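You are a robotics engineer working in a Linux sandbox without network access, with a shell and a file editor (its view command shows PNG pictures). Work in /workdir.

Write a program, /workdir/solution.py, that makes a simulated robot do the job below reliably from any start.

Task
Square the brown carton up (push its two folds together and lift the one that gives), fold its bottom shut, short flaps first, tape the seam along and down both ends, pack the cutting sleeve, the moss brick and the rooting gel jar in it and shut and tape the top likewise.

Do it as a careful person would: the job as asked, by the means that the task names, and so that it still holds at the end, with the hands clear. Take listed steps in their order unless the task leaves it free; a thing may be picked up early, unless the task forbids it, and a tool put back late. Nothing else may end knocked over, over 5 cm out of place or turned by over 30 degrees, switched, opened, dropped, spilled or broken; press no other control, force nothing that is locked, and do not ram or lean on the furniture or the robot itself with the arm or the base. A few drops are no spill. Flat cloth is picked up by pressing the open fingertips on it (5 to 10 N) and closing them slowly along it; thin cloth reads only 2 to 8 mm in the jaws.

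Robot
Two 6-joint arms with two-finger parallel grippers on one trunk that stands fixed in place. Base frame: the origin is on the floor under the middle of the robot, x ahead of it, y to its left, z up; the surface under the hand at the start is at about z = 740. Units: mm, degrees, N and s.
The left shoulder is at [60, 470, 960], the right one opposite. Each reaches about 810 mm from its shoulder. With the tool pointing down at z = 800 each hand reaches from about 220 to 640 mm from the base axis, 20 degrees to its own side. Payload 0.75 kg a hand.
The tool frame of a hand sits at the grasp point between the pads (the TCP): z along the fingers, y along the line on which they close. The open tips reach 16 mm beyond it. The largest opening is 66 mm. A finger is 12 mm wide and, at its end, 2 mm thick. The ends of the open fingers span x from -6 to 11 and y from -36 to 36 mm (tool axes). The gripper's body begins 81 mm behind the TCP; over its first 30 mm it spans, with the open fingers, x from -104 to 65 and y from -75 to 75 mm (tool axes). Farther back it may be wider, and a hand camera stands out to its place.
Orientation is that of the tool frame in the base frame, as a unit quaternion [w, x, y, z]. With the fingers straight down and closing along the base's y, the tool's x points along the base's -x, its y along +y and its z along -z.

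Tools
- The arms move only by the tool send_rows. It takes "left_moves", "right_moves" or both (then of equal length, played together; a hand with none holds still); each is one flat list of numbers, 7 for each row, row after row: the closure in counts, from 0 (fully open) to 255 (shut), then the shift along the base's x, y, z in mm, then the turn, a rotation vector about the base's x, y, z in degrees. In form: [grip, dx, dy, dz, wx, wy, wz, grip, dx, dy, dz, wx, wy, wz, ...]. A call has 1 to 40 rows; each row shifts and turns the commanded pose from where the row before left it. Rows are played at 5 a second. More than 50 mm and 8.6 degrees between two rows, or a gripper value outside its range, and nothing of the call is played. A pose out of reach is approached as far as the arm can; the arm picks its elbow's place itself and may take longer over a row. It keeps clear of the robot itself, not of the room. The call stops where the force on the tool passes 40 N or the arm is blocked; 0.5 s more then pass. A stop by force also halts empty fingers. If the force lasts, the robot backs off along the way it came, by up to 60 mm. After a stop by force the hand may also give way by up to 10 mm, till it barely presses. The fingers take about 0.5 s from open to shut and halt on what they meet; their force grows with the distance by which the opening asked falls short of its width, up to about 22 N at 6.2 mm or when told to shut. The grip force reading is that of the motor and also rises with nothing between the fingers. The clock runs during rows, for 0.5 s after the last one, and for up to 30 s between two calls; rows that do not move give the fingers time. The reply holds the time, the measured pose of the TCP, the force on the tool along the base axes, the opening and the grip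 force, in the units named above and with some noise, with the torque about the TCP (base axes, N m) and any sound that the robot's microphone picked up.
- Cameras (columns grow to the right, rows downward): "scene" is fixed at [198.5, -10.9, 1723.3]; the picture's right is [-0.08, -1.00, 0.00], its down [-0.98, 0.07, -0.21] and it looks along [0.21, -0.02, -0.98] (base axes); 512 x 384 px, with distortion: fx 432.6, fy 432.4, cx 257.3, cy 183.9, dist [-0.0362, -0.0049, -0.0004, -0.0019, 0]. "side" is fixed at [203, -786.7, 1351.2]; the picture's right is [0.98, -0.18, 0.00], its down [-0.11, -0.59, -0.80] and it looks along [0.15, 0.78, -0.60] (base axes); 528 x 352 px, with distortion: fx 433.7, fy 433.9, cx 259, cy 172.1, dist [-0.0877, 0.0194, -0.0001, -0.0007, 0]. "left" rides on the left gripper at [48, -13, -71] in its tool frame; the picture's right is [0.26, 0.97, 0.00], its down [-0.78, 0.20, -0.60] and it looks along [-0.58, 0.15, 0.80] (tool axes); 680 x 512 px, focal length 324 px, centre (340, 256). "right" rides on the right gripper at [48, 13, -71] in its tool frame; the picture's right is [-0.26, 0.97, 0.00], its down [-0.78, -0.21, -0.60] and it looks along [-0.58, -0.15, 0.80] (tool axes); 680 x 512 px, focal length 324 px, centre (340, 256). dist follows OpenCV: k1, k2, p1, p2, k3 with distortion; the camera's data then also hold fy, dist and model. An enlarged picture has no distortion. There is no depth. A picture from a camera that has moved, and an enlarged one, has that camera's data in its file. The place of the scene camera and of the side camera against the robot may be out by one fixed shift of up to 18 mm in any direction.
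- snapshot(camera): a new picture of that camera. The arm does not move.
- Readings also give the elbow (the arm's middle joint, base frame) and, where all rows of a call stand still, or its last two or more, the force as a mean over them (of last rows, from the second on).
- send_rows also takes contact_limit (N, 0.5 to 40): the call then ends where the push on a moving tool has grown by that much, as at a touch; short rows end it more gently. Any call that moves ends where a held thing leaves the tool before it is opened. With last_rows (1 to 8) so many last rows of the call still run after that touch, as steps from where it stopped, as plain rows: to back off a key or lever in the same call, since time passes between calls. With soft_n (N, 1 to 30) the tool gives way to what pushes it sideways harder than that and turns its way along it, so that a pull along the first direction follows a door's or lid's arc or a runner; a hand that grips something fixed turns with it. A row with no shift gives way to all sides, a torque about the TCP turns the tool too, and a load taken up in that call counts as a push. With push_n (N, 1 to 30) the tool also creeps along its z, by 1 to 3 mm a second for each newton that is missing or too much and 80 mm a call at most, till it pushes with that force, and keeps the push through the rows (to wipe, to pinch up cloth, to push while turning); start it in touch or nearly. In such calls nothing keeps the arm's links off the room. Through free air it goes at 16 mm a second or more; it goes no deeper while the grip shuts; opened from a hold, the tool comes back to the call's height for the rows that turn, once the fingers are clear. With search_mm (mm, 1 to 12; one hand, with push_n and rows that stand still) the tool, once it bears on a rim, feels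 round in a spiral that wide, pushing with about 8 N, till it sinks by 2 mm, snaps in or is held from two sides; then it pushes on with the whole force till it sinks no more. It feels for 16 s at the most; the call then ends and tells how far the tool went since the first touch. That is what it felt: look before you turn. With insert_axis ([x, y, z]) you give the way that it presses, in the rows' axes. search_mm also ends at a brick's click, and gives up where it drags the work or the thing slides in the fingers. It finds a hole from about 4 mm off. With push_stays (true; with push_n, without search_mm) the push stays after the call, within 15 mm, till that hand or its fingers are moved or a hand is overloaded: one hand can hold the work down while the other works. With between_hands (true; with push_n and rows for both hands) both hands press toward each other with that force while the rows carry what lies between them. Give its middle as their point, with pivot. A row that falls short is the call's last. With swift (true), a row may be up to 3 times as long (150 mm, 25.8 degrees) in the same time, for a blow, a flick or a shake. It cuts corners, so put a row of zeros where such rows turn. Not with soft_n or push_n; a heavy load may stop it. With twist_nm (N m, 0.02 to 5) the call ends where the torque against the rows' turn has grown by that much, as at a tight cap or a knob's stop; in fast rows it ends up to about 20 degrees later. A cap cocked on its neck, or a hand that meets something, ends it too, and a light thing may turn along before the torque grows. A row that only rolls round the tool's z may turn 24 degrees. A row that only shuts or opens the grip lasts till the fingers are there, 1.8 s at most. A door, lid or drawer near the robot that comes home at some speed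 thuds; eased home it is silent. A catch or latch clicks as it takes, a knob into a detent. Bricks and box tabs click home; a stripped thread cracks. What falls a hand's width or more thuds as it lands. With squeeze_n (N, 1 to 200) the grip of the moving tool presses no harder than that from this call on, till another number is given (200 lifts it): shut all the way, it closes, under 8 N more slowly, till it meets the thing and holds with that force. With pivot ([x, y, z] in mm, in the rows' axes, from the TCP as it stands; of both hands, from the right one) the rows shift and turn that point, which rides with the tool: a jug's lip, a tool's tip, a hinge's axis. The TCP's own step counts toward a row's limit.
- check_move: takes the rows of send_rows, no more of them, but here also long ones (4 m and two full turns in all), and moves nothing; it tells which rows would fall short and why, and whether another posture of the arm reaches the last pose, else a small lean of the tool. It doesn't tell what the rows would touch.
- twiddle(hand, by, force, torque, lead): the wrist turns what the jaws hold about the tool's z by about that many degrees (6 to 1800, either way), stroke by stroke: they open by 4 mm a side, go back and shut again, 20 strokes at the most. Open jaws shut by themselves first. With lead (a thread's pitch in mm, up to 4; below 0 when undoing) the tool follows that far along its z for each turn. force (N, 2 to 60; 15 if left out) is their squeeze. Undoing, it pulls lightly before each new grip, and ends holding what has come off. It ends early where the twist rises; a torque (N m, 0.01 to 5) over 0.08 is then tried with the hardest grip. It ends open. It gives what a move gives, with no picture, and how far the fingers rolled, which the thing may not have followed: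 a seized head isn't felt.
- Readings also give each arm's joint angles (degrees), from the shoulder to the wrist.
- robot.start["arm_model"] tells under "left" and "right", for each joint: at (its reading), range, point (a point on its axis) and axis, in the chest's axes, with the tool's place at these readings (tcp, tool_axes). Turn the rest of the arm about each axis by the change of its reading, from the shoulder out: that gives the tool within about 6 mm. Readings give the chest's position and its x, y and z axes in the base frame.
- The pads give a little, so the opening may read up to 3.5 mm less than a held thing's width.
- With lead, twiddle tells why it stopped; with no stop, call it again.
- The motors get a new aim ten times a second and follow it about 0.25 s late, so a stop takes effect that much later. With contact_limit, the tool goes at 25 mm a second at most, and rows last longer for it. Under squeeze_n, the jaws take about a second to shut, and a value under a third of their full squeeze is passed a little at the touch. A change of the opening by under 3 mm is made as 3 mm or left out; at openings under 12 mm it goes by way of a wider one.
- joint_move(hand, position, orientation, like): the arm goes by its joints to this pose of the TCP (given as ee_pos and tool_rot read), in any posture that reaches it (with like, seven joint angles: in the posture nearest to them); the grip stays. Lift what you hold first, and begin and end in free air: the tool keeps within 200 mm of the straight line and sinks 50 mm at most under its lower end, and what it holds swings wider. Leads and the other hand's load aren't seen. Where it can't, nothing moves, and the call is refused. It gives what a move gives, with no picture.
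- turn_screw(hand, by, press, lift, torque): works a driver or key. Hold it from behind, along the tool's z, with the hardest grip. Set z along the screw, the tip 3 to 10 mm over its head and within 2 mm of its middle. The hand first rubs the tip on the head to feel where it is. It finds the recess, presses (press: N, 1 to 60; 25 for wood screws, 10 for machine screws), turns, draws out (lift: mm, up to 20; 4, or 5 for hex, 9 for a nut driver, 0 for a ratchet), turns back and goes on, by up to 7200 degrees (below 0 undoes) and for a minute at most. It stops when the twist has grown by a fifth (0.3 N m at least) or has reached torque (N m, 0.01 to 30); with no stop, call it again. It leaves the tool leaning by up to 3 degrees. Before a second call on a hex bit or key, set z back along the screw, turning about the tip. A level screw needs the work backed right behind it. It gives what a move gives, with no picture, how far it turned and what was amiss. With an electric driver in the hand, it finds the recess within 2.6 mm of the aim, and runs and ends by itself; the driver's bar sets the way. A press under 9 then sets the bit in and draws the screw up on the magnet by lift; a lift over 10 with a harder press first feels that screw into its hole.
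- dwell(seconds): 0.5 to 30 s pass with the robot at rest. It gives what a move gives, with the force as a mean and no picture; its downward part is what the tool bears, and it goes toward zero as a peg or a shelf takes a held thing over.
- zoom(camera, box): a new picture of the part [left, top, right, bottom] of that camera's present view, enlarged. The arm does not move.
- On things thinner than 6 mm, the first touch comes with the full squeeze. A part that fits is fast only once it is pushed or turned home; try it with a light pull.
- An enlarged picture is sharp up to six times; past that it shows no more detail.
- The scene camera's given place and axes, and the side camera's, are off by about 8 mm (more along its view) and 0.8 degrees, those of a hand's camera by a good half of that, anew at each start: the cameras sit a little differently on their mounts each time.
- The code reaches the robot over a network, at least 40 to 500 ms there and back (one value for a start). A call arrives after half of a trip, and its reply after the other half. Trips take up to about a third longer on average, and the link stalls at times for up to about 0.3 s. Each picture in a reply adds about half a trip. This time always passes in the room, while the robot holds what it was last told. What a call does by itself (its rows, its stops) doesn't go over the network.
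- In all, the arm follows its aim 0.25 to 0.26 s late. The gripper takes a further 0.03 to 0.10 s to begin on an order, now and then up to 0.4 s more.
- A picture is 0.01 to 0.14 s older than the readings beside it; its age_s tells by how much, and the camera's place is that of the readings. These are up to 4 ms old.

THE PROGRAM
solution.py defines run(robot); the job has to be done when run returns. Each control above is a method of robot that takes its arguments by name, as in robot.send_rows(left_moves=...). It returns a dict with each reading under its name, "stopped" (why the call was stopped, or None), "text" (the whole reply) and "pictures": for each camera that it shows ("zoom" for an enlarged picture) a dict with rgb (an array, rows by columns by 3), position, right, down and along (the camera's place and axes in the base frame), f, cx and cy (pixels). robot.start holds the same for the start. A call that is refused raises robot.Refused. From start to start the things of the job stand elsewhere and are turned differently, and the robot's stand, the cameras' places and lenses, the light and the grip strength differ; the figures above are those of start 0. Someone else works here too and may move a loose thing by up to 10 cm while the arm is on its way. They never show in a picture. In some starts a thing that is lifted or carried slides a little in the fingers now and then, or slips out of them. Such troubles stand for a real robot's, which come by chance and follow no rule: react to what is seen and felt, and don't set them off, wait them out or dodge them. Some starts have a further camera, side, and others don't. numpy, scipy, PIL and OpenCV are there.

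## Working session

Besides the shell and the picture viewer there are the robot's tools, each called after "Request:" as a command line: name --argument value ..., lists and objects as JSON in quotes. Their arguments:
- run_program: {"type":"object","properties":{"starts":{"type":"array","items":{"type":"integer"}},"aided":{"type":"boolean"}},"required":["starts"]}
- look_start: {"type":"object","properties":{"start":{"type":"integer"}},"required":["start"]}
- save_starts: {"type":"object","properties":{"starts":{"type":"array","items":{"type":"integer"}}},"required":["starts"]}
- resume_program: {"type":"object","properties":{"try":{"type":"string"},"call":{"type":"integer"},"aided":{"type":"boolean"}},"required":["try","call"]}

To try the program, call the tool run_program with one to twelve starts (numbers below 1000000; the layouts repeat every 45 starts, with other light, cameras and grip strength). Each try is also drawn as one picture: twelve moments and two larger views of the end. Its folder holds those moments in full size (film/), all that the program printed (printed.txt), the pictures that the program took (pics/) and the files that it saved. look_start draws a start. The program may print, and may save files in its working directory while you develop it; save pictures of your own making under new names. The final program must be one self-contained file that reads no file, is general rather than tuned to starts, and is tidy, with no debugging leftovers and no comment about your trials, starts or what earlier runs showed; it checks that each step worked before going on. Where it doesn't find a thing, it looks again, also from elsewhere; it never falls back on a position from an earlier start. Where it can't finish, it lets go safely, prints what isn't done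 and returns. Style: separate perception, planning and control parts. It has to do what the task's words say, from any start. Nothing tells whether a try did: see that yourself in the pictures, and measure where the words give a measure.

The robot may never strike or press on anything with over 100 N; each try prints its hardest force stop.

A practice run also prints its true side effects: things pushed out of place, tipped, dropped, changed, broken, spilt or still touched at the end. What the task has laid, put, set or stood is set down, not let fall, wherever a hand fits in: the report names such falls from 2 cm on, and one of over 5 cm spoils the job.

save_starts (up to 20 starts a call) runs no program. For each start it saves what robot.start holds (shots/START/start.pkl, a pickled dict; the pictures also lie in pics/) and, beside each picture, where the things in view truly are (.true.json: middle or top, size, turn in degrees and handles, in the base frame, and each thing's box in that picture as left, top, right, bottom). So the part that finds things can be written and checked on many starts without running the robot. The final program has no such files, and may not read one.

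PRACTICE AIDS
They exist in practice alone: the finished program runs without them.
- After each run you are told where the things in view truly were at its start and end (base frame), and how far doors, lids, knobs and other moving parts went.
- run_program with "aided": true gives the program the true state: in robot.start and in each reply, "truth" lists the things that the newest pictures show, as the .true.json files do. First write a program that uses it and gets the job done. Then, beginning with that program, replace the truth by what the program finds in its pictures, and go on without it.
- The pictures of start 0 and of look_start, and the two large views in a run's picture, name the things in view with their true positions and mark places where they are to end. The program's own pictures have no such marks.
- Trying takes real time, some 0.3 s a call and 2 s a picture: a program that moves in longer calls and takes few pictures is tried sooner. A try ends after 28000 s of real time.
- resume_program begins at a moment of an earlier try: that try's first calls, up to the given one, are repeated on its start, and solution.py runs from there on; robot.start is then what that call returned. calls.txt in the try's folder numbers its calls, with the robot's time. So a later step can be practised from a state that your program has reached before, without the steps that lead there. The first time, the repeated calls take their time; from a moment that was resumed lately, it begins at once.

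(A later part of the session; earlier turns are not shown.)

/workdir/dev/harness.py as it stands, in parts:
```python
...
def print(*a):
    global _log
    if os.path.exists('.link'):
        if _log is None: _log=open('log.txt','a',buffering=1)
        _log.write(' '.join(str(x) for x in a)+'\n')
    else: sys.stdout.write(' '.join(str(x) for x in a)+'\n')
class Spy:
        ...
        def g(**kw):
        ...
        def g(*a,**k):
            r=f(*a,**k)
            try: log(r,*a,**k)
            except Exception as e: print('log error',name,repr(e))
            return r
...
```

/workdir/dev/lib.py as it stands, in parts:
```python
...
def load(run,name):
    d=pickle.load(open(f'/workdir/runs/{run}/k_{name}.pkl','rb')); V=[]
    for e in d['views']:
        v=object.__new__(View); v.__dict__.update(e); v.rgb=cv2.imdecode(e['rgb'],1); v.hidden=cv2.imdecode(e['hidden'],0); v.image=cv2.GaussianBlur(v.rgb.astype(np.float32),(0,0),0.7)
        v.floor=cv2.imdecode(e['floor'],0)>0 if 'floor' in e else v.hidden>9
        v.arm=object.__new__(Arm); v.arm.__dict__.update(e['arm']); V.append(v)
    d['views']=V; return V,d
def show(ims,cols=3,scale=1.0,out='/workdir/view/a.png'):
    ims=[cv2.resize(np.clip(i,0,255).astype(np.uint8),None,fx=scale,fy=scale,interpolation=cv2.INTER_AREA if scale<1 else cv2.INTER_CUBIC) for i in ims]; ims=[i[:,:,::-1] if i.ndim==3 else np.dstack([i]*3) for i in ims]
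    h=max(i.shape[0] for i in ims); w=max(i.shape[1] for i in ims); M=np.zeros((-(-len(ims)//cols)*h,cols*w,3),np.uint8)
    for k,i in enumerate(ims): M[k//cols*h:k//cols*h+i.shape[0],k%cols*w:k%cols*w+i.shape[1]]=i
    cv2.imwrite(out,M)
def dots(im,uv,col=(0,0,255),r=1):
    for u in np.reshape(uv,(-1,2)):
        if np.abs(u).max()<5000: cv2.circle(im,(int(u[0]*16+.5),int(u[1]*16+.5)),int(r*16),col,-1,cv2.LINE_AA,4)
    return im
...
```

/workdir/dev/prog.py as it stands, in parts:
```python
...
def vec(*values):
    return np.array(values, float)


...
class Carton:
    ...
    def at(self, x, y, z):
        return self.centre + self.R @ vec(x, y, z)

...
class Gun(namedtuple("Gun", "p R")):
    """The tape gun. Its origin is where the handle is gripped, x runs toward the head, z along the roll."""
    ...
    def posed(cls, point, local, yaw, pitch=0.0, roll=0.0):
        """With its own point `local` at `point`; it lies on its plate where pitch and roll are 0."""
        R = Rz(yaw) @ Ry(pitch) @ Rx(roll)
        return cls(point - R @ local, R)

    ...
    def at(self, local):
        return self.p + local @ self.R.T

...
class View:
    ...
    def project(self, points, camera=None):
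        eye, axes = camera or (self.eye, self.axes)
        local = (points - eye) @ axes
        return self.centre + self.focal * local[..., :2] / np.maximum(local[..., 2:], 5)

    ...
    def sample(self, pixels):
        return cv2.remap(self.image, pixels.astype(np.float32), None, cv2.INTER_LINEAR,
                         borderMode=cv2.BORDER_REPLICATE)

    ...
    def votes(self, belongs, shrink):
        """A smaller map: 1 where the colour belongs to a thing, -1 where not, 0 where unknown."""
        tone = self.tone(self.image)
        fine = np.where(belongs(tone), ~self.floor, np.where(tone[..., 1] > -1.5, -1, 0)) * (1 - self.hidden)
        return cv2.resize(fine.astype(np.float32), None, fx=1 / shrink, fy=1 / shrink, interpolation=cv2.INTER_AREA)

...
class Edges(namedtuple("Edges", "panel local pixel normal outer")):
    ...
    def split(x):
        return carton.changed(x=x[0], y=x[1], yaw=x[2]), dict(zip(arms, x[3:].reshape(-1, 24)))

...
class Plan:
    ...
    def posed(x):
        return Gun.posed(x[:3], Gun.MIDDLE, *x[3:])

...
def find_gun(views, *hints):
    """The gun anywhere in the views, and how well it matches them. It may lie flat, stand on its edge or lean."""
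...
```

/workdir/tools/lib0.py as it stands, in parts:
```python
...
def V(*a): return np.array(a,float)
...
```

View /workdir/runs/113_start37/film.png

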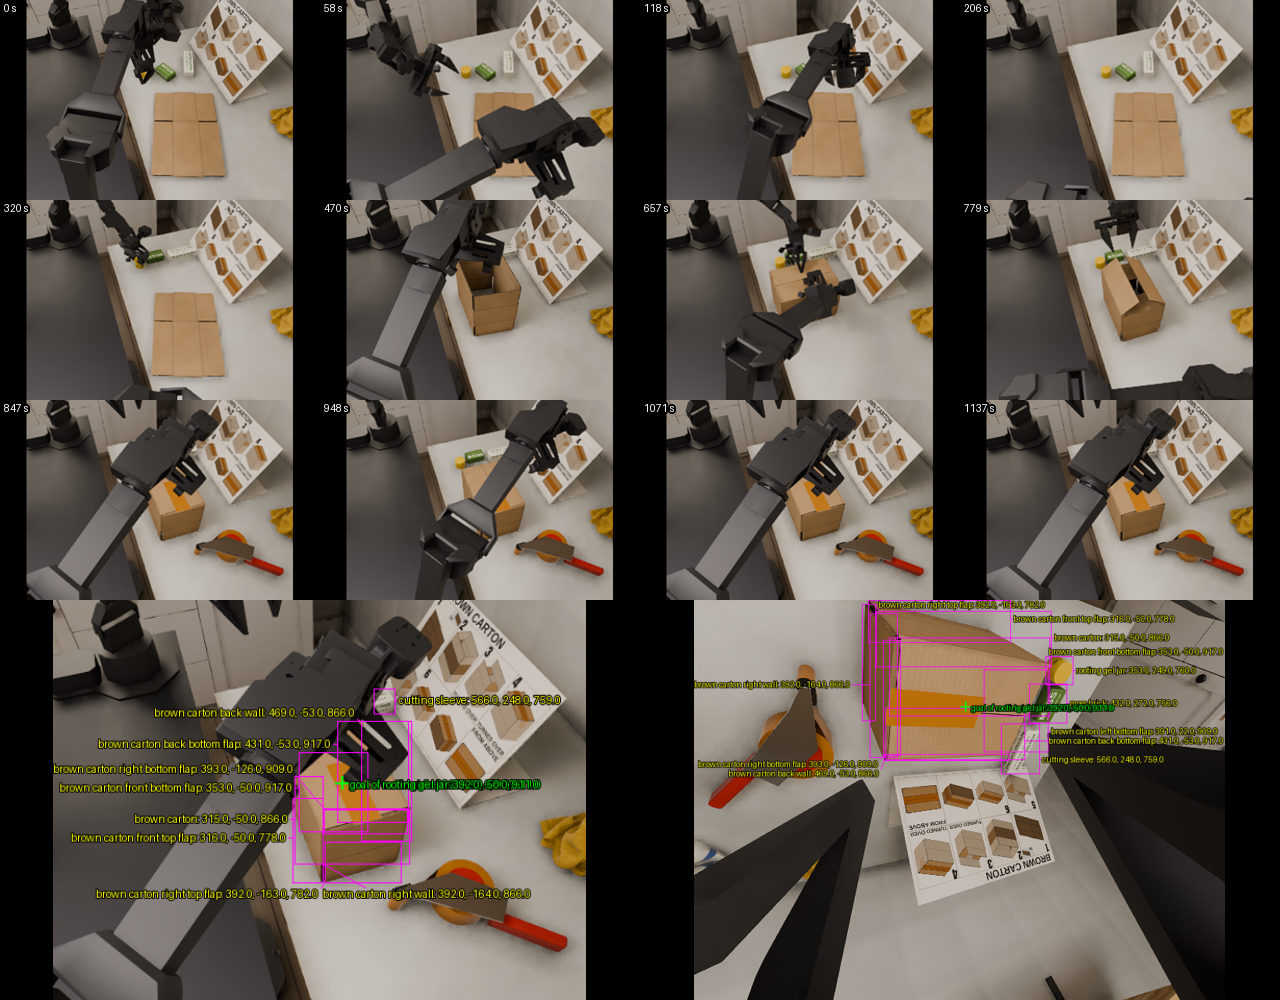

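```bash
cd /workdir; cat prog/44_goods.py; sed -n '/^class Gun/,/^class Bound/p' prog/30_things.py; cat dev/t_x.py dev/t_g2.py
```

```text
# ======================================================================================
# Perception: the goods and the tape gun
# ======================================================================================

class Plan:
    """What several views show on a level plane, as a map seen from above."""

    CELL, TURN = 2.0, 6

    def __init__(self, views, middle, reach, screens=None):
        steps = np.arange(-reach, reach + 1, self.CELL)
        self.points = middle + np.stack(np.meshgrid(steps, steps, [0.0], indexing="ij"), axis=-1)[:, :, 0]
        self.tones, self.shown = [], []
        for view in views:
            pixels = view.project(self.points)
            shown = view.shows(pixels) & (unit(view.eye - self.points)[..., 2] > 0.35) & (view.depth(self.points) > 40)
            if screens is not None:
                shown &= (screens.hits(view.eye, self.points.reshape(-1, 3)) > 1).reshape(shown.shape)
            self.tones.append(view.tone(view.sample(pixels)))
            self.shown.append(cv2.erode(shown.astype(np.uint8), np.ones((3, 3))).astype(np.float32))
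        self.count = sum(self.shown)

    def mean(self, maps):
        """The mean over the views that show each cell."""
        return sum(each * shown for each, shown in zip(maps, self.shown)) / np.maximum(self.count, 1)

    def share(self, belongs):
        return self.mean(belongs(tone) for tone in self.tones)

    def edges(self):
        """For each direction, how clearly the colour changes that way: from 0 to 1."""
        tensors = []
        for tone, shown in zip(self.tones, self.shown):
            channels = np.dstack(chroma(tone)) * np.float32((1.5, 1.0, 1.0))
            gx, gy = (cv2.Sobel(channels, cv2.CV_32F, *order, scale=1 / 8) for order in ((0, 1), (1, 0)))
            a, b = (gx * gx - gy * gy).sum(2), 2 * (gx * gy).sum(2)
            power = np.hypot(a, b) + 1e-12
            grain = max(0.008, 5 * np.sqrt(np.median(power[shown > 0]))) if shown.any() else 1.0
            tensors.append((a / power, b / power, np.sqrt(power) / (np.sqrt(power) + grain)))
        return [self.mean(strength * np.maximum(a * np.float32(cosd(2 * angle)) + b * np.float32(sind(2 * angle)), 0) ** 2
                          for a, b, strength in tensors) for angle in range(0, 180, self.TURN)]

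    def cell(self, points):
        return (points[..., :2] - self.points[0, 0, :2]) / self.CELL

    def value(self, array, points):
        """A map's values at some points, interpolated."""
        cells = self.cell(points).reshape(1, -1, 2)[..., ::-1].astype(np.float32)
        return cv2.remap(array, cells, None, cv2.INTER_LINEAR)[0]


def find_bounds(views):
    """Where the free table top ends: at its near and left edge, and at the foot of the leaflet.

    Each bound is a straight border with bare table on one side, given by its middle and the way it faces.
    """
    plan = Plan(views, vec(480, 130, TABLE), 480)
    edges, bare, (x, y, _) = plan.edges(), plan.share(is_grey), np.moveaxis(plan.points, -1, 0)

    def rate(facing, length, allowed):
        normal = heading(facing)[:2]
        inside = np.roll(bare, np.round(normal * 7).astype(int), axis=(0, 1))
        evidence = cv2.dilate(edges[round(facing / Plan.TURN) % len(edges)], np.ones((3, 3))) * inside
        half = int(length / 2 / Plan.CELL)
        line = np.zeros((2 * half + 1,) * 2, np.float32)
        cv2.line(line, *(np.round(half + s * half * normal * (1, -1)).astype(int).tolist() for s in (-1, 1)), 1)
        score = cv2.filter2D(evidence.astype(np.float32), -1, line / line.sum(), borderType=cv2.BORDER_CONSTANT) * allowed
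        return score.max(), Bound(plan.points.reshape(-1, 3)[score.argmax()], facing)

    return [max((rate(facing + turn, length, allowed) for turn in range(-20, 21, 2)), key=lambda found: found[0])
            for facing, length, allowed in ((180, 400, x < 360), (90, 300, y > 280), (0, 420, (x > 520) & (x < 860)))]


def top_outline(size, is_round):
    """The top face of a good: four stretches of outline points with their normals, and points within."""
    if is_round:
        sides = [[(heading(a) * size[0] / 2, a) for a in range(k, k + 90, 12)] for k in range(0, 360, 90)]
    else:
        sides = [[(Rz(90 * k) @ vec(size[k % 2] / 2, t * size[1 - k % 2] / 2, 0), 90 * k)
                  for t in np.linspace(-0.85, 0.85, size[1 - k % 2] // 9)] for k in range(4)]
    return sides, np.array([point * scale for side in sides for point, _ in side[::2] for scale in (0.5, 0.85)])


def find_good(name, size, views, middle, reach, screens=None):
    """The best match for a good lying with `size` near `middle`, which is on its floor, and its score."""
    good = Good(name, size, middle, 0.0)
    margin = int(norm(size[:2]) / 2 / Plan.CELL) + 2
    plan = Plan(views, good.top, reach + margin * Plan.CELL, screens)
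    colour = plan.share({"cutting sleeve": is_grey, "moss brick": is_green}.get(name, is_yellow))
    edges, (sides, within) = plan.edges(), top_outline(size, good.round)
    wide = [cv2.dilate(each, np.ones((2, 2))) for each in edges]

    def rate(read, maps, yaw):
        """`read` gives a map's value at an offset from the good's middle."""
        along = [np.mean([read(maps[round((angle + yaw) / Plan.TURN) % len(maps)], Rz(yaw) @ point)
                          for point, angle in side], axis=0) for side in sides]
        filled = np.mean([read(colour, point) for point in within @ Rz(yaw).T], axis=0)
        return np.prod(np.add(along, 0.02), axis=0) ** 0.25 * np.minimum(filled / 0.6, 1)

    def everywhere(array, offset):
        i, j = margin + np.round(offset[:2] / Plan.CELL).astype(int)
        return array[i:i + len(array) - 2 * margin, j:j + len(array) - 2 * margin]

    yaws = [0] if good.round else range(0, 180, 3)
    scores = np.array([rate(everywhere, wide, yaw) for yaw in yaws])
    k, i, j = np.unravel_index(scores.argmax(), scores.shape)
    best, score = climb(lambda x: rate(lambda array, offset: plan.value(array, x + offset)[0], edges, x[2]),
                        [*plan.points[i + margin, j + margin, :2], yaws[k]], (1, 1, 0 if good.round else 1), 2)
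    return good._replace(place=vec(*best[:2], middle[2]), yaw=best[2]), score


def lies_in(name, views, carton):
    """Whether views from above show a good's colour in the open carton."""
    plan = Plan(views, carton.centre, 130, carton.boxes())
    inside = (np.abs((plan.points - carton.centre) @ carton.R)[..., :2] < (Carton.LONG / 2 - 6, Carton.SHORT / 2 - 6)).all(axis=-1)
    colour = plan.share({"cutting sleeve": is_grey, "moss brick": is_green}.get(name, is_deep_yellow))
    return np.count_nonzero(inside & (colour > 0.4)) * Plan.CELL ** 2 > 0.3 * np.prod(Good.SIZES[name][:2])


def gun_score(views, shrink):
    """A function that tells how well a pose of the gun explains the views, or the most that it could."""
    maps = [(view, view.votes(is_red, shrink), view.votes(is_gun, shrink)) for view in views]

    def score(gun, most=False):
        handle, oranges, total = gun.at(Gun.HANDLE), [gun.at(body) for body in Gun.ORANGE], 0.0
        for view, red, both in maps:
            reds = [handle, gun.at(Gun.CORES[1 if (view.eye - gun.p) @ gun.R[:, 2] > 0 else -1])]
            red, both = (np.abs(np.sign(red)),) * 2 if most else (red, both)
            total += view.tally(red, reds) + view.tally(both, reds + oranges)
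        return total

    return score


def fit_gun(views, guesses, free=False):
    """The gun's pose near the best of some guesses, and how well it matches; only if `free` may it rise and tip."""
    coarse, fine = gun_score(views, 4), gun_score(views, 2)

    def posed(x):
        return Gun.posed(x[:3], Gun.MIDDLE, *x[3:])

    def improved(gun, score, step):
        steps = step * vec(1, 1, free, 0.6, 0.6 * free, 1.5 * free)
        return posed(climb(lambda x: score(posed(x)), np.r_[gun.at(Gun.MIDDLE), gun.angles], steps, 3)[0])

    best = improved(max((improved(gun, coarse, 10) for gun in sorted(guesses, key=coarse)[-10:]), key=coarse), fine, 2)
    return best, fine(best) / max(fine(best, most=True), 800)


def find_gun(views, *hints):
    """The gun anywhere in the views, and how well it matches them. It may lie flat, stand on its edge or lean."""
    flat, tipped = [], list(hints)
    for view in views:
        red = (is_red(view.tone(view.image)) & (view.hidden == 0) & ~view.floor).astype(np.uint8)
        _, _, stats, centres = cv2.connectedComponentsWithStats(red)
        for i in np.argsort(-stats[1:, cv2.CC_STAT_AREA])[:1] + 1:
            ray = view.ray(centres[i])

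            def at(height):
                return view.eye + ray * (TABLE + height - view.eye[2]) / min(ray[2], -0.1)

            for yaw, local in itertools.product(range(-180, 180, 20), (vec(0, 0, 0), Gun.HUB)):
                flat += [Gun.posed(at(50) - up(50 - Gun.HALF_WIDTH), local, yaw, 0, roll) for roll in (0, 180)]
                tipped += [Gun.posed(at(max(30, 30 + (217 - local[0]) * sind(pitch))), local, yaw, pitch, roll)
                           for pitch in (-12, 25, 45, 70) for roll in range(0, 360, 90)]
    if not flat:
        return None, 0.0
    lying, score = fit_gun(views, flat), gun_score(views, 2)
    if lying[1] > 0.85:
        return lying
    other = fit_gun(views, tipped, free=True)
    return other if score(other[0]) > 1.15 * score(lying[0]) else lying


def find_held_gun(view, tool, guess):
    """The gun's pose in the tool, where it can slide and pivot between the pads, and how well the view matches."""
    votes = view.votes(is_gun, 2)

    def held(x):
        """`x` is the roller's shift along the tool's x and z, and the grip's along its x."""
        R = Ry(atand(x[0] - x[2], Gun.ROLLER[0])) @ guess.R
        return Gun(guess.at(Gun.ROLLER) + vec(x[0], 0, x[1]) - R @ Gun.ROLLER, R)

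    def score(x, votes=votes):
        gun = held(x).carried(*tool)
        return view.tally(votes, [gun.at(body) for body in (Gun.HANDLE, *Gun.ORANGE)]) - 0.5 * x[2] ** 2

    start = max((vec(x, z, 0) for x in range(-80, 81, 10) for z in range(-30, 41, 10)), key=score)
    best, value = climb(score, start, (4, 4, 4), 4)
    return held(best), value / max(score(best, np.abs(np.sign(votes))), 200)


class Gun(namedtuple("Gun", "p R")):
    """The tape gun. Its origin is where the handle is gripped, x runs toward the head, z along the roll."""

    ROLLER, ROLLER_RADIUS, HALF_WIDTH = vec(217, -32, 0), 13.0, 29.0
    HUB, MIDDLE = vec(114.5, 27, 0), vec(80, 15, 0)
    HANDLE = CUBE * (66, 9.5, 14) - (12, 0, 0)
    CORES = {-1: disc(*HUB[:2], 37, -25), 1: disc(*HUB[:2], 37, 25)}
    ORANGE = (disc(*HUB[:2], 51.5, -25, 25), disc(*ROLLER[:2], 13.5, -24, 24),
              np.vstack([disc(152, 61, 1, -24, 24), disc(226, -23, 1, -24, 24)]))

    @classmethod
    def posed(cls, point, local, yaw, pitch=0.0, roll=0.0):
        """With its own point `local` at `point`; it lies on its plate where pitch and roll are 0."""
        R = Rz(yaw) @ Ry(pitch) @ Rx(roll)
        return cls(point - R @ local, R)

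    @property
    def angles(self):
        """Yaw, pitch and roll."""
        return vec(atand(self.R[1, 0], self.R[0, 0]), atand(-self.R[2, 0], norm(self.R[:2, 0])), atand(self.R[2, 1], self.R[2, 2]))

    def at(self, local):
        return self.p + local @ self.R.T

    def carried(self, p, R):
        """In the base frame, if this is the gun's pose in a tool at `p` and `R`."""
        return Gun(p + R @ self.p, R @ self.R)

    def boxes(self):
        parts = block((-79, -11, -15), (56, 11, 15)) + block((56, -26, -29), (167, 80, 29))
        return (parts + block((167, -47, -29), (232, 45, 29))).placed(self.p, self.R)


class Good(namedtuple("Good", "name size place yaw")):
    """One of the things to pack, lying with `size` along its x, y and z; `place` is under its middle."""

    SIZES = {"cutting sleeve": (140, 42, 38), "moss brick": (85, 52, 32), "rooting gel jar": (48, 48, 40)}

    @property
    def round(self):
        return self.size[0] == self.size[1]

    @property
    def top(self):
        return self.place + up(self.size[2])

    def boxes(self):
        return Boxes([(self.place + up(self.size[2] / 2), Rz(self.yaw), vec(*self.size) / 2)])


class Bound(namedtuple("Bound", "middle facing")):
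from lib import *
for run,names in (('099_start8',['u357','u365','u451']),('099_start13',['u483']),('099_start39',['u774']),('100_start21',['u350','u354','u362','u387','u399']),('101_start41',['u422','u426','u454','u482'])):
    for n in names:
        V,d=load(run,n); t=d['truth']['red tape gun']
        k=max(int(x.split('k_o')[-1][:-4]) for x in glob.glob(f'/workdir/runs/{run}/k_o*.pkl') if int(x.split('k_o')[-1][:-4])<int(n[1:]))
        c=Carton(*pickle.load(open(f'/workdir/runs/{run}/k_o{k}.pkl','rb'))['est'])
        for v in V: v.hide(c.boxes().corners())
        t0=time.time(); g,s=find_gun(V); print(run,n,len(V),g.p,g.angles,round(s,2),round(time.time()-t0,1),'handle',t['handles'][0],g.at(vec(81.3,17.9,0))-t['centre'])
from lib import *
V,d=load(sys.argv[1],sys.argv[2]); g,s=find_gun(V); print(g.p,g.angles,s); ims=[]
for v in V:
    im=v.rgb.copy(); vo=v.votes(is_gun,1); im[v.hidden>0]//=3; im[v.floor]=im[v.floor]*(1,1,0.4); im[vo>0]=(im[vo>0]*0.5+(0,127,0))
    for b in (Gun.HANDLE,*Gun.ORANGE): dots(im,v.project(g.at(b)),(0,0,255),1.5)
    ims.append(im)
show(ims[-6:],3,0.65)
```

```bash
cd /workdir; cat prog/40_view.py
```

```text
# ======================================================================================
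# Perception: pictures, and how a model is compared with them
# ======================================================================================

FINGER = np.array([(x, y, 17.5) for x in (-2.5, 9.5) for y in (-0.7, 2)]
                  + [(x, y, -56) for x in (-37, 27.5) for y in (8, 26)])


def table_white(rgb):
    """The log colour of the table top, which is the commonest light grey in a picture."""
    tone = np.log(cv2.blur(rgb, (5, 5))[::4, ::4].reshape(-1, 3) + 4.0)
    u, v, level = chroma(tone)
    grey = (level > np.log(70)) & (np.abs(u) < 0.2) & (np.abs(v) < 0.2) & (u + v < 0.3)
    if grey.sum() < 200:
        return np.full(3, np.nan)
    counts, us, vs = np.histogram2d(u[grey], v[grey], bins=40, range=[[-0.2, 0.2]] * 2)
    i, j = np.unravel_index(cv2.GaussianBlur(counts, (0, 0), 1.2).argmax(), counts.shape)
    return np.median(tone[grey & (np.hypot(u - us[i] - 0.005, v - vs[j] - 0.005) < 0.03)], axis=0)


def chroma(tone):
    """Red against green, green against blue, and the level, of colours in log units."""
    return tone[..., 0] - tone[..., 1], tone[..., 1] - tone[..., 2], tone[..., 1]


def is_card(tone):
    u, v, level = chroma(tone)
    return (u > 0.08) & (v > 0.09) & (v < 2.4 * u) & (u < 0.55) & (u < 1.25 * v) & (level > -1.7)


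def is_warm(tone, low, high, saturation):
    """Whether a colour's hue lies in a range that runs from 0 for red to 1 for yellow."""
    green, blue = np.exp(tone[..., 1] - tone[..., 0]), np.exp(tone[..., 2] - tone[..., 0])
    return (1 - blue > saturation) & (green - blue > low * (1 - blue)) & (green - blue < high * (1 - blue))


def is_red(tone, saturation=0.33):
    return is_warm(tone, -0.2, 0.3, saturation)


def is_orange(tone):
    return is_warm(tone, 0.3, 0.66, 0.42)


def is_carton(tone):
    """Card, or the tape on it."""
    return is_card(tone) | is_orange(tone)


def is_gun(tone):
    return is_red(tone) | is_orange(tone)


def is_yellow(tone):
    return is_warm(tone, 0.57, 0.95, 0.17)


def is_deep_yellow(tone):
    return is_warm(tone, 0.57, 0.95, 0.68)


def is_green(tone):
    u, v, _ = chroma(tone)
    return (u < -0.06) & (v > 0.2)


def is_grey(tone):
    u, v, level = chroma(tone)
    return (np.hypot(u, v) < 0.13) & (level > -1.2)


class View:
    """One picture of a hand's camera, with the camera's true place."""

    def __init__(self, picture, arm, q, opening, other_arm):
        self.rgb, self.arm, self.q = picture["rgb"], arm, q
        self.focal, self.centre = picture["f"], vec(picture["cx"], picture["cy"]) - 0.5
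        self.size = vec(*self.rgb.shape[1::-1])
        self.image = cv2.GaussianBlur(self.rgb.astype(np.float32), (0, 0), 0.7)
        self.white = table_white(self.rgb)
        self.eye, self.axes = arm.camera(q)
        self.hidden = np.zeros(self.rgb.shape[:2], np.uint8)
        self.hidden[int(205 + 5 * opening):] = 1  # the fingers' carriages come into view as they shut
        p, R = arm.pose(q)
        bodies = [p + ((FINGER + (0, opening / 2, 0)) * (1, side, 1)) @ R.T for side in (-1, 1)]
        bodies += [centre + 1.2 * radius * RING @ frame(centre - self.eye, self.axes[:, 0]).T
                   for centre, radius in zip(*other_arm) if self.depth(centre) > 2 * radius]
        self.hide(bodies)
        self.floor = np.zeros(self.hidden.shape, bool)

    def mark_floor(self, bounds):
        """Note where the picture looks past the table's edges, since the floor may have any colour but the gun's red."""
        rays = self.rays()
        points = self.eye + rays * (TABLE - self.eye[2]) / np.minimum(rays[..., 2:], -1e-6)
        self.floor = (rays[..., 2] < -0.2) & (np.min([bound.room(points) for bound in bounds], axis=0) < 8)
        self.floor &= ~is_red(self.tone(self.image), 0.6)

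    def hide(self, bodies):
        """Leave out what some convex bodies, each given by points, cover."""
        for body in bodies:
            cv2.fillConvexPoly(self.hidden, cv2.convexHull(self.project(body).round().astype(np.int32)), 1)

    def hide_solid(self, boxes):
        """Leave out what some boxes cover, however near they are."""
        self.hidden[np.isfinite(boxes.hits(self.eye, self.eye + self.rays().reshape(-1, 3))).reshape(self.hidden.shape)] = 1

    def depth(self, points):
        return (points - self.eye) @ self.axes[:, 2]

    def project(self, points, camera=None):
        eye, axes = camera or (self.eye, self.axes)
        local = (points - eye) @ axes
        return self.centre + self.focal * local[..., :2] / np.maximum(local[..., 2:], 5)

    def ray(self, pixels):
        flat = (pixels - self.centre) / self.focal
        return np.concatenate([flat, np.ones_like(flat[..., :1])], axis=-1) @ self.axes.T

    def rays(self):
        return self.ray(np.dstack(np.meshgrid(*map(np.arange, self.size))))

    def sample(self, pixels):
        return cv2.remap(self.image, pixels.astype(np.float32), None, cv2.INTER_LINEAR,
                         borderMode=cv2.BORDER_REPLICATE)

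    def tone(self, colours):
        return np.log(colours + 4) - self.white.astype(np.float32)

    def shows(self, pixels):
        """Whether these pixels lie in the picture and show something else than the robot."""
        inside = ((pixels > 1) & (pixels < self.size - 2)).all(axis=-1)
        column, row = np.moveaxis(np.where(inside[..., None], pixels + 0.5, 0).astype(int), -1, 0)
        return inside & (self.hidden[row, column] == 0)

    def votes(self, belongs, shrink):
        """A smaller map: 1 where the colour belongs to a thing, -1 where not, 0 where unknown."""
        tone = self.tone(self.image)
        fine = np.where(belongs(tone), ~self.floor, np.where(tone[..., 1] > -1.5, -1, 0)) * (1 - self.hidden)
        return cv2.resize(fine.astype(np.float32), None, fx=1 / shrink, fy=1 / shrink, interpolation=cv2.INTER_AREA)

    def tally(self, votes, bodies):
        """The sum of the votes that some convex bodies, each given by points, cover."""
        mask = np.zeros(votes.shape, np.uint8)
        for body in bodies:
            polygon = ((self.project(body) + 0.5) * votes.shape[1] / self.size[0] - 0.5) * 16
            cv2.fillConvexPoly(mask, cv2.convexHull(polygon.astype(np.int32)), 1, shift=4)
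        return float(np.vdot(votes, mask))


class Edges(namedtuple("Edges", "panel local pixel normal outer")):
    """Points on the edges of panels, and where they are in one picture."""

    def chosen(self, which, offset=0.0):
        moved = self._replace(pixel=self.pixel + self.normal * np.reshape(offset, (-1, 1)))
        return Edges(*(field[which] for field in moved))

    def misfit(self, boxes, view, camera=None):
        """How far, in pixels across each edge, the model lies from these points."""
        return ((view.project(boxes.points(self.panel, self.local), camera) - self.pixel) * self.normal).sum(1)


def visible_edges(boxes, view, spacing=8.0):
    """The edges of thin panels that a view should show, with normals that point off the panel."""
    panel, local, tangent, outward = [], [], [], []
    for i, (centre, axes, half) in enumerate(boxes):
        facing = np.sign((view.eye - centre) @ axes[:, 2])
        for run, side in itertools.product((0, 1), (-1, 1)):
            count = max(2, int(2 * half[run] / spacing))
            points = np.full((count, 3), facing)
            points[:, run], points[:, 1 - run] = (np.arange(count) + 0.5) / count * 2 - 1, side
            local.append(points)
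            panel += [i] * count
            tangent += [axes[:, run]] * count
            outward += [axes[:, 1 - run] * side] * count
    panel, local, tangent, outward = np.array(panel), np.vstack(local), np.array(tangent), np.array(outward)
    points = boxes.points(panel, local)
    pixel, distance = view.project(points), norm(points - view.eye, axis=1)
    normal = unit(view.project(points + tangent) - pixel)[:, ::-1] * (1, -1)
    width = ((view.project(points + outward) - pixel) * normal).sum(1)
    normal *= np.sign(width)[:, None]

    def gap(probe):
        return (boxes.hits(view.eye, probe) - 1) * distance

    def clear(mm):
        return np.isinf(gap(view.eye + view.ray(pixel + normal * (mm * view.focal / distance)[:, None])))

    seen = view.shows(pixel) & (view.depth(points) > 30) & (np.abs(width) * distance > 0.2 * view.focal)
    seen &= (gap(points - 0.3 * outward) > -0.8) & (gap(points - 5 * outward) > -0.8)
    seen &= np.abs(gap(points + 1.5 * outward)) > 0.4
    return Edges(panel, local, pixel, normal, clear(9) & clear(18)).chosen(seen)


def profiles(view, edges, offsets):
    """Colours across each edge point, and whether the picture shows them."""
    pixels = edges.pixel[:, None] + edges.normal[:, None] * offsets[:, None]
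    along = edges.normal[:, None, ::-1] * (1, -1)
    return sum(view.sample(pixels + along * k) for k in (-1.5, 0, 1.5)) / 3, view.shows(pixels)


def nearest_outline(view, edges, reach):
    """Move outer edge points to the nearest place where card gives way to the table."""
    if not len(edges.panel):
        return edges
    offsets = np.arange(-reach - 6, reach + 7.0)
    colours, shown = profiles(view, edges, offsets)
    tone = view.tone(colours)
    u, v, level = chroma(tone)
    card = is_card(tone) & shown
    grey = ~card & shown & (level > -0.9) & (np.hypot(u, v) < 0.2)

    def at(array, k):
        return array[:, 6 + k:len(offsets) - 6 + k]

    border = at(card, -6) & at(card, -3) & at(card, 0) & ~at(card, 1) & (at(grey, 3) | at(grey, 5) | at(grey, 6))
    nearest = np.where(border, np.abs(offsets[6:-6]), np.inf).argmin(1)
    return edges.chosen(border.any(1) & edges.outer, offsets[6 + nearest] + 0.5)


def contrast(colours):
    """The strength of the change at each place of the profiles, mostly of its hue."""
    change = (colours[:, 2:] - colours[:, :-2]) / (colours[:, :6].mean((1, 2))[:, None, None] + 10)
    level = change.mean(2)
    return np.pad(np.sqrt(level ** 2 + 4 * ((change - level[..., None]) ** 2).mean(2)), ((0, 0), (1, 1)))


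def nearest_edges(view, edges, reach):
    """Move edge points to the first clear step in the picture, coming from their panel."""
    if not len(edges.panel):
        return edges
    offsets = np.arange(-reach - 3, reach + 3.1, 0.5)
    colours, shown = profiles(view, edges, offsets)
    strength = contrast(colours)
    middle = strength[:, 6:-6]
    peak = (middle >= strength[:, 5:-7]) & (middle > strength[:, 7:-5])
    peak &= (middle > 0.035) & (middle > 0.35 * middle.max(1, keepdims=True))
    i, j = np.arange(len(peak)), peak.argmax(1) + 6
    before, top, after = strength[i, j - 1], strength[i, j], strength[i, j + 1]
    offset = offsets[j] + 0.25 * (before - after) / np.minimum(before - 2 * top + after, -1e-9)
    tone = view.tone(colours)
    return edges.chosen(peak.any(1) & shown.all(1) & is_card(tone[i, j - 5]) & (tone[:, -1, 1] > -1.9), offset)


def fit_to_edges(views, scene, x, spread, reaches, prior=None):
    """Refine `x`; `scene(x)` gives the panels and a camera pose (or None) for each view.

    Also gives, for each view, the share of the model's edge points that the picture bears out.
    """
    prior = x if prior is None else prior
    for reach in reaches:
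        boxes, cameras = scene(x)
        for view, camera in zip(views, cameras):
            view.eye, view.axes = camera or (view.eye, view.axes)
        expected = [visible_edges(boxes, view) for view in views]
        search = nearest_outline if reach > 6 else nearest_edges
        found = [search(view, edges, reach) for view, edges in zip(views, expected)]

        def residuals(trial):
            boxes, cameras = scene(trial)
            misfits = [edges.misfit(boxes, view, camera) for edges, view, camera in zip(found, views, cameras)]
            return np.concatenate(misfits) / max(0.5, reach / 5)

        x = robust_fit(residuals, x, prior, spread, rounds=2)
    boxes, cameras = scene(x)
    shares = [(np.abs(edges.misfit(boxes, view, camera)) < 1.3).sum() / max(len(wanted.panel), 1)
              for edges, wanted, view, camera in zip(found, expected, views, cameras)]
    return x, np.array(shares)
```

```bash
cd /workdir/dev; cat > t_g3.py <<'E'
from lib import *
ims=[]
for a in sys.argv[1:]:
    run,n=a.split('/'); V,d=load(run,n); g,s=find_gun(V); print(g.p,g.angles,s,V[0].white, d['truth']['red tape gun'])
    for v in V[-2:]:
        im=v.rgb.copy(); ims.append(v.rgb); vo=v.votes(is_gun,1); im[v.hidden>0]//=3; im[v.floor]=im[v.floor]*(1,1,0.4); im[vo>0]=(im[vo>0]*0.5+(0,127,0))
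        for b in (Gun.HANDLE,*Gun.ORANGE): dots(im,v.project(g.at(b)),(0,0,255),1.5)
        ims.append(im)
show(ims,4,0.55)
E
python t_g3.py 113_start37/u393 113_start34/u917 113_start34/u921 2>&1 | cut -c1-400; sed -n '/^\[88[0-9]\]/,/^\[953\]/p' ../runs/113_start34/log.txt | cut -c1-200
```

```text
[ 712.1 -360.4  651.3] [165.6 -30.3  42. ] 0.20604873803307225 [5.2 5.2 5.2] {'name': 'red tape gun', 'centre': [564.0, -305.0, 767.0], 'size': [307.0, 125.0, 58.0], 'yaw': 139.0, 'tilt': 176, 'foot_top_z': [727.0, 808.0], 'handles': [[623.0, -379.0, 761.0]]}
[ 396.8 -412.   740.2] [ -5.   17.4 105. ] 0.05215709772306351 [5.3 5.2 5.2] {'name': 'red tape gun', 'centre': [454.0, -411.0, 767.0], 'size': [307.0, 125.0, 58.0], 'yaw': 11.0, 'tilt': 176, 'foot_top_z': [727.0, 808.0], 'handles': [[359.0, -412.0, 761.0]]}
[ 392.6 -413.8  738.9] [ -4.5  16.5 105. ] 0.019052840792269207 [5.3 5.2 5.2] {'name': 'red tape gun', 'centre': [454.0, -411.0, 767.0], 'size': [307.0, 125.0, 58.0], 'yaw': 11.0, 'tilt': 176, 'foot_top_z': [727.0, 808.0], 'handles': [[359.0, -412.0, 761.0]]}
[880] held [ 3.5 -1.5 20.2] [ 40.3 -33.5 234. ] 0.88 true [ 4.1 -1.3 16.6] [ 38.6 -34.6 230.6]
[885] held [ 2.5 -1.5 19.6] [ 38.8 -33.5 233.5] 0.86 true [ 3.  -0.8 16.4] [ 39.1 -36.4 229.8]
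[893] > return_gun
[895] STOPPED stopped in row 6 (right hand): the held thing left the tool; the commanded pose is now the measured one
Trying to tape the seam: stopped in row 6 (right hand): the held thing left the tool; the commanded pose is now the measured one.
[895] > recover
[904] EST 0 [390.3 -43.7 794.1  90.3  89.8] [90.2 94.  90.8 97.1] 0.64
[906] bare 0
[911] gun [ 334.9 -408.9  769. ] [-179.4   -0.     0. ] 0.8 err [-202.1  -15.9    2. ]
[911] gun [ 345.9 -418.9  759.5] [-163.3  -22.5    0. ] 0.84 err [-176.8  -45.8   23.6]
[917] gun [ 381.7 -410.1  769. ] [  7.5  -0.  180. ] -0.13 err [ 8.7 -5.5  2. ]
[917] gun [ 396.8 -412.   740.2] [ -5.   17.4 105. ] 0.05 err [ 22.8 -12.  -34.6]
[921] gun [ 380.6 -409.3  769. ] [  8.  -0. 180.] -0.13 err [ 7.6 -3.9  2. ]
[921] gun [ 392.6 -413.8  738.9] [ -4.5  16.5 105. ] 0.02 err [ 18.9 -13.2 -34.6]
[925] gun [ 376.6 -408.8  769. ] [ 10.5  -0.  180. ] -0.12 err [3.9 0.2 2. ]
[925] gun [ 384.1 -412.5  734.8] [ -2.7  19.8 105. ] -0.01 err [ 10.2  -9.2 -43.5]
[929] gun [ 376.7 -409.6  769. ] [ 10.5  -0.  180. ] -0.16 err [ 3.9 -0.6  2. ]
[929] gun [ 377.5 -411.8  728.3] [  6.   28.5 -90. ] -0.2 err [-15.9   6.6 -93.2]
Trying to put the tape gun back: the tape gun is not to be seen.
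[929] > recover
[938] EST 0 [390.4 -43.2 792.4  90.4  89.9] [89.8 94.  89.9 97.1] 0.64
[943] gun [ 336.2 -409.5  769. ] [-178.5   -0.     0. ] 0.79 err [-200.6  -17.7    2. ]
[943] gun [ 336.1 -416.6  776.1] [-166.3   34.3 -177. ] 0.93 err [-188.9   -3.2  -37.5]
[949] gun [ 377.7 -409.3  769. ] [ 10.8  -0.  180. ] -0.09 err [5.  0.1 2. ]
[949] gun [ 392.9 -411.1  739.9] [ -3.   16.2 108. ] 0.08 err [ 19.3  -9.2 -33.4]
[953] gun [ 376.1 -409.1  769. ] [ 10.5  -0.  180. ] -0.1 err [ 3.4 -0.1  2. ]
```

View /workdir/view/a.png

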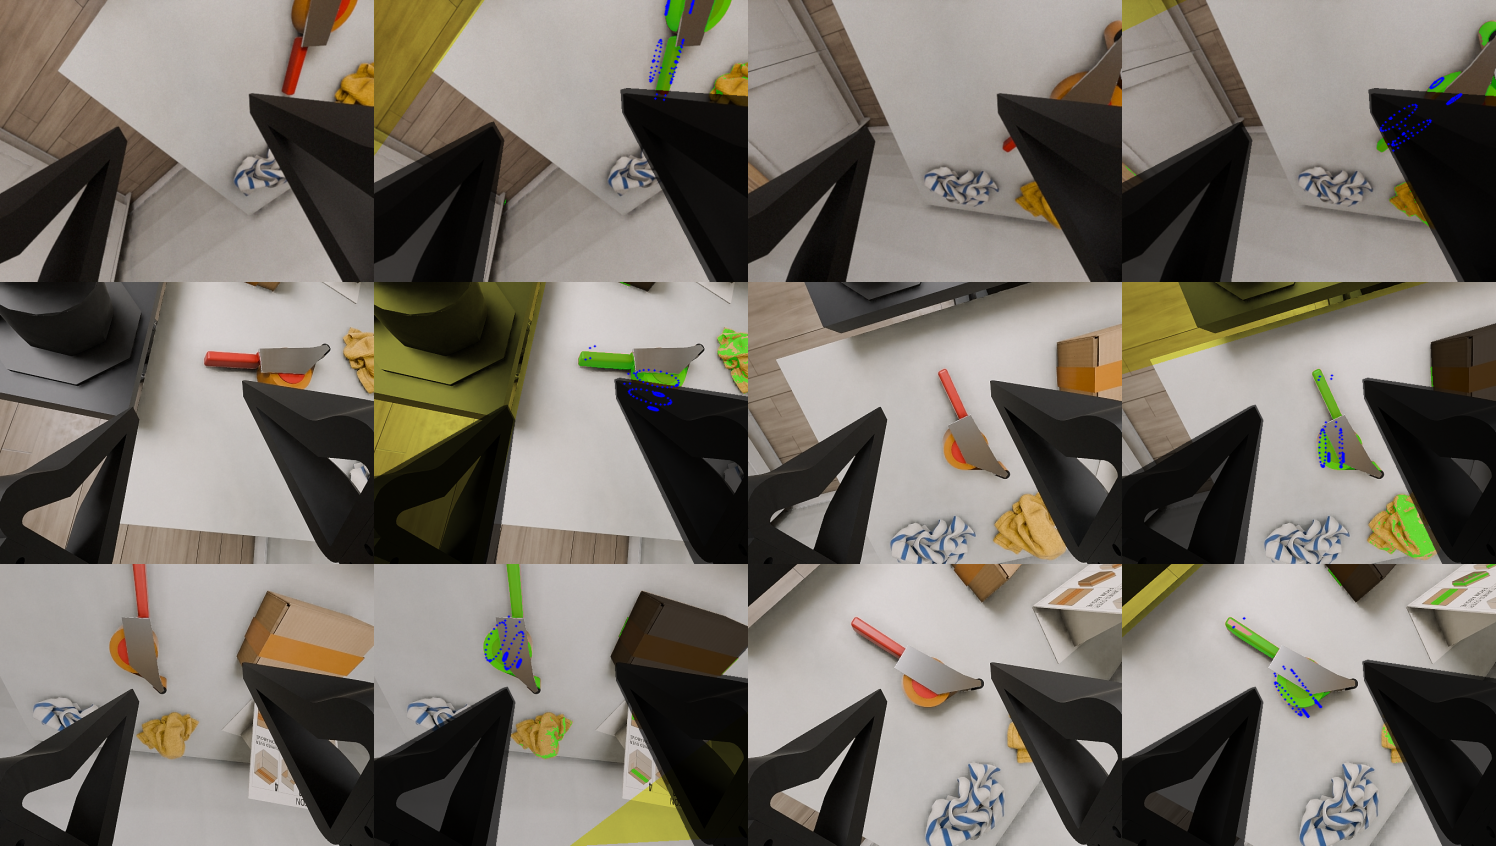

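```bash
cd /workdir/dev; cat > t_g4.py <<'E'
from lib import *
V,d=load('113_start34','u921')
g=Gun.posed(vec(374,-409.5,763),vec(0,0,0),10.5,-3,180); ims=[]
xs,ys=np.meshgrid(np.arange(-90,250,.5),np.arange(-70,100,.5))
for v in V[-4:]:
    P=np.dstack([xs,ys,np.full_like(xs,-28)]); im=v.sample(v.project(g.at(P))).clip(0,255).astype(np.uint8).copy()
    for x in range(-80,250,20): cv2.line(im,(2*(x+90),0),(2*(x+90),8 if x%100 else 340),(0,0,255),1)
    for y in range(-60,100,20): cv2.line(im,(0,2*(y+70)),(8 if y else 680,2*(y+70)),(0,0,255),1)
    ims.append(im)
show(ims,2,1)
E
python t_g4.py; grep -n "gun \[" ../runs/113_start34/log.txt | head -12 | cut -c1-150
```

```text
6:[90] gun [ 356.1 -495.1  769. ] [-6.3 -0.   0. ] 0.87
7:[96] gun [ 356.8 -495.1  769. ] [-6. -0.  0.] 0.86
51:[332] gun [ 354.8 -494.6  769. ] [-6. -0.  0.] 0.95 err [0.7 1.5 0. ]
70:[436] gun [ 358.4 -494.5  769. ] [-5.7 -0.   0. ] 0.95 err [2.2 1.  0. ]
122:[745] gun [ 357.4 -498.   769. ] [-5.7 -0.   0. ] 0.94 err [ 2.2 -0.5  0. ]
141:[852] gun [ 356.9 -498.   769. ] [-5.7 -0.   0. ] 0.94 err [0.7 0.5 0. ]
151:[911] gun [ 334.9 -408.9  769. ] [-179.4   -0.     0. ] 0.8 err [-202.1  -15.9    2. ]
152:[911] gun [ 345.9 -418.9  759.5] [-163.3  -22.5    0. ] 0.84 err [-176.8  -45.8   23.6]
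153:[917] gun [ 381.7 -410.1  769. ] [  7.5  -0.  180. ] -0.13 err [ 8.7 -5.5  2. ]
154:[917] gun [ 396.8 -412.   740.2] [ -5.   17.4 105. ] 0.05 err [ 22.8 -12.  -34.6]
155:[921] gun [ 380.6 -409.3  769. ] [  8.  -0. 180.] -0.13 err [ 7.6 -3.9  2. ]
156:[921] gun [ 392.6 -413.8  738.9] [ -4.5  16.5 105. ] 0.02 err [ 18.9 -13.2 -34.6]
```

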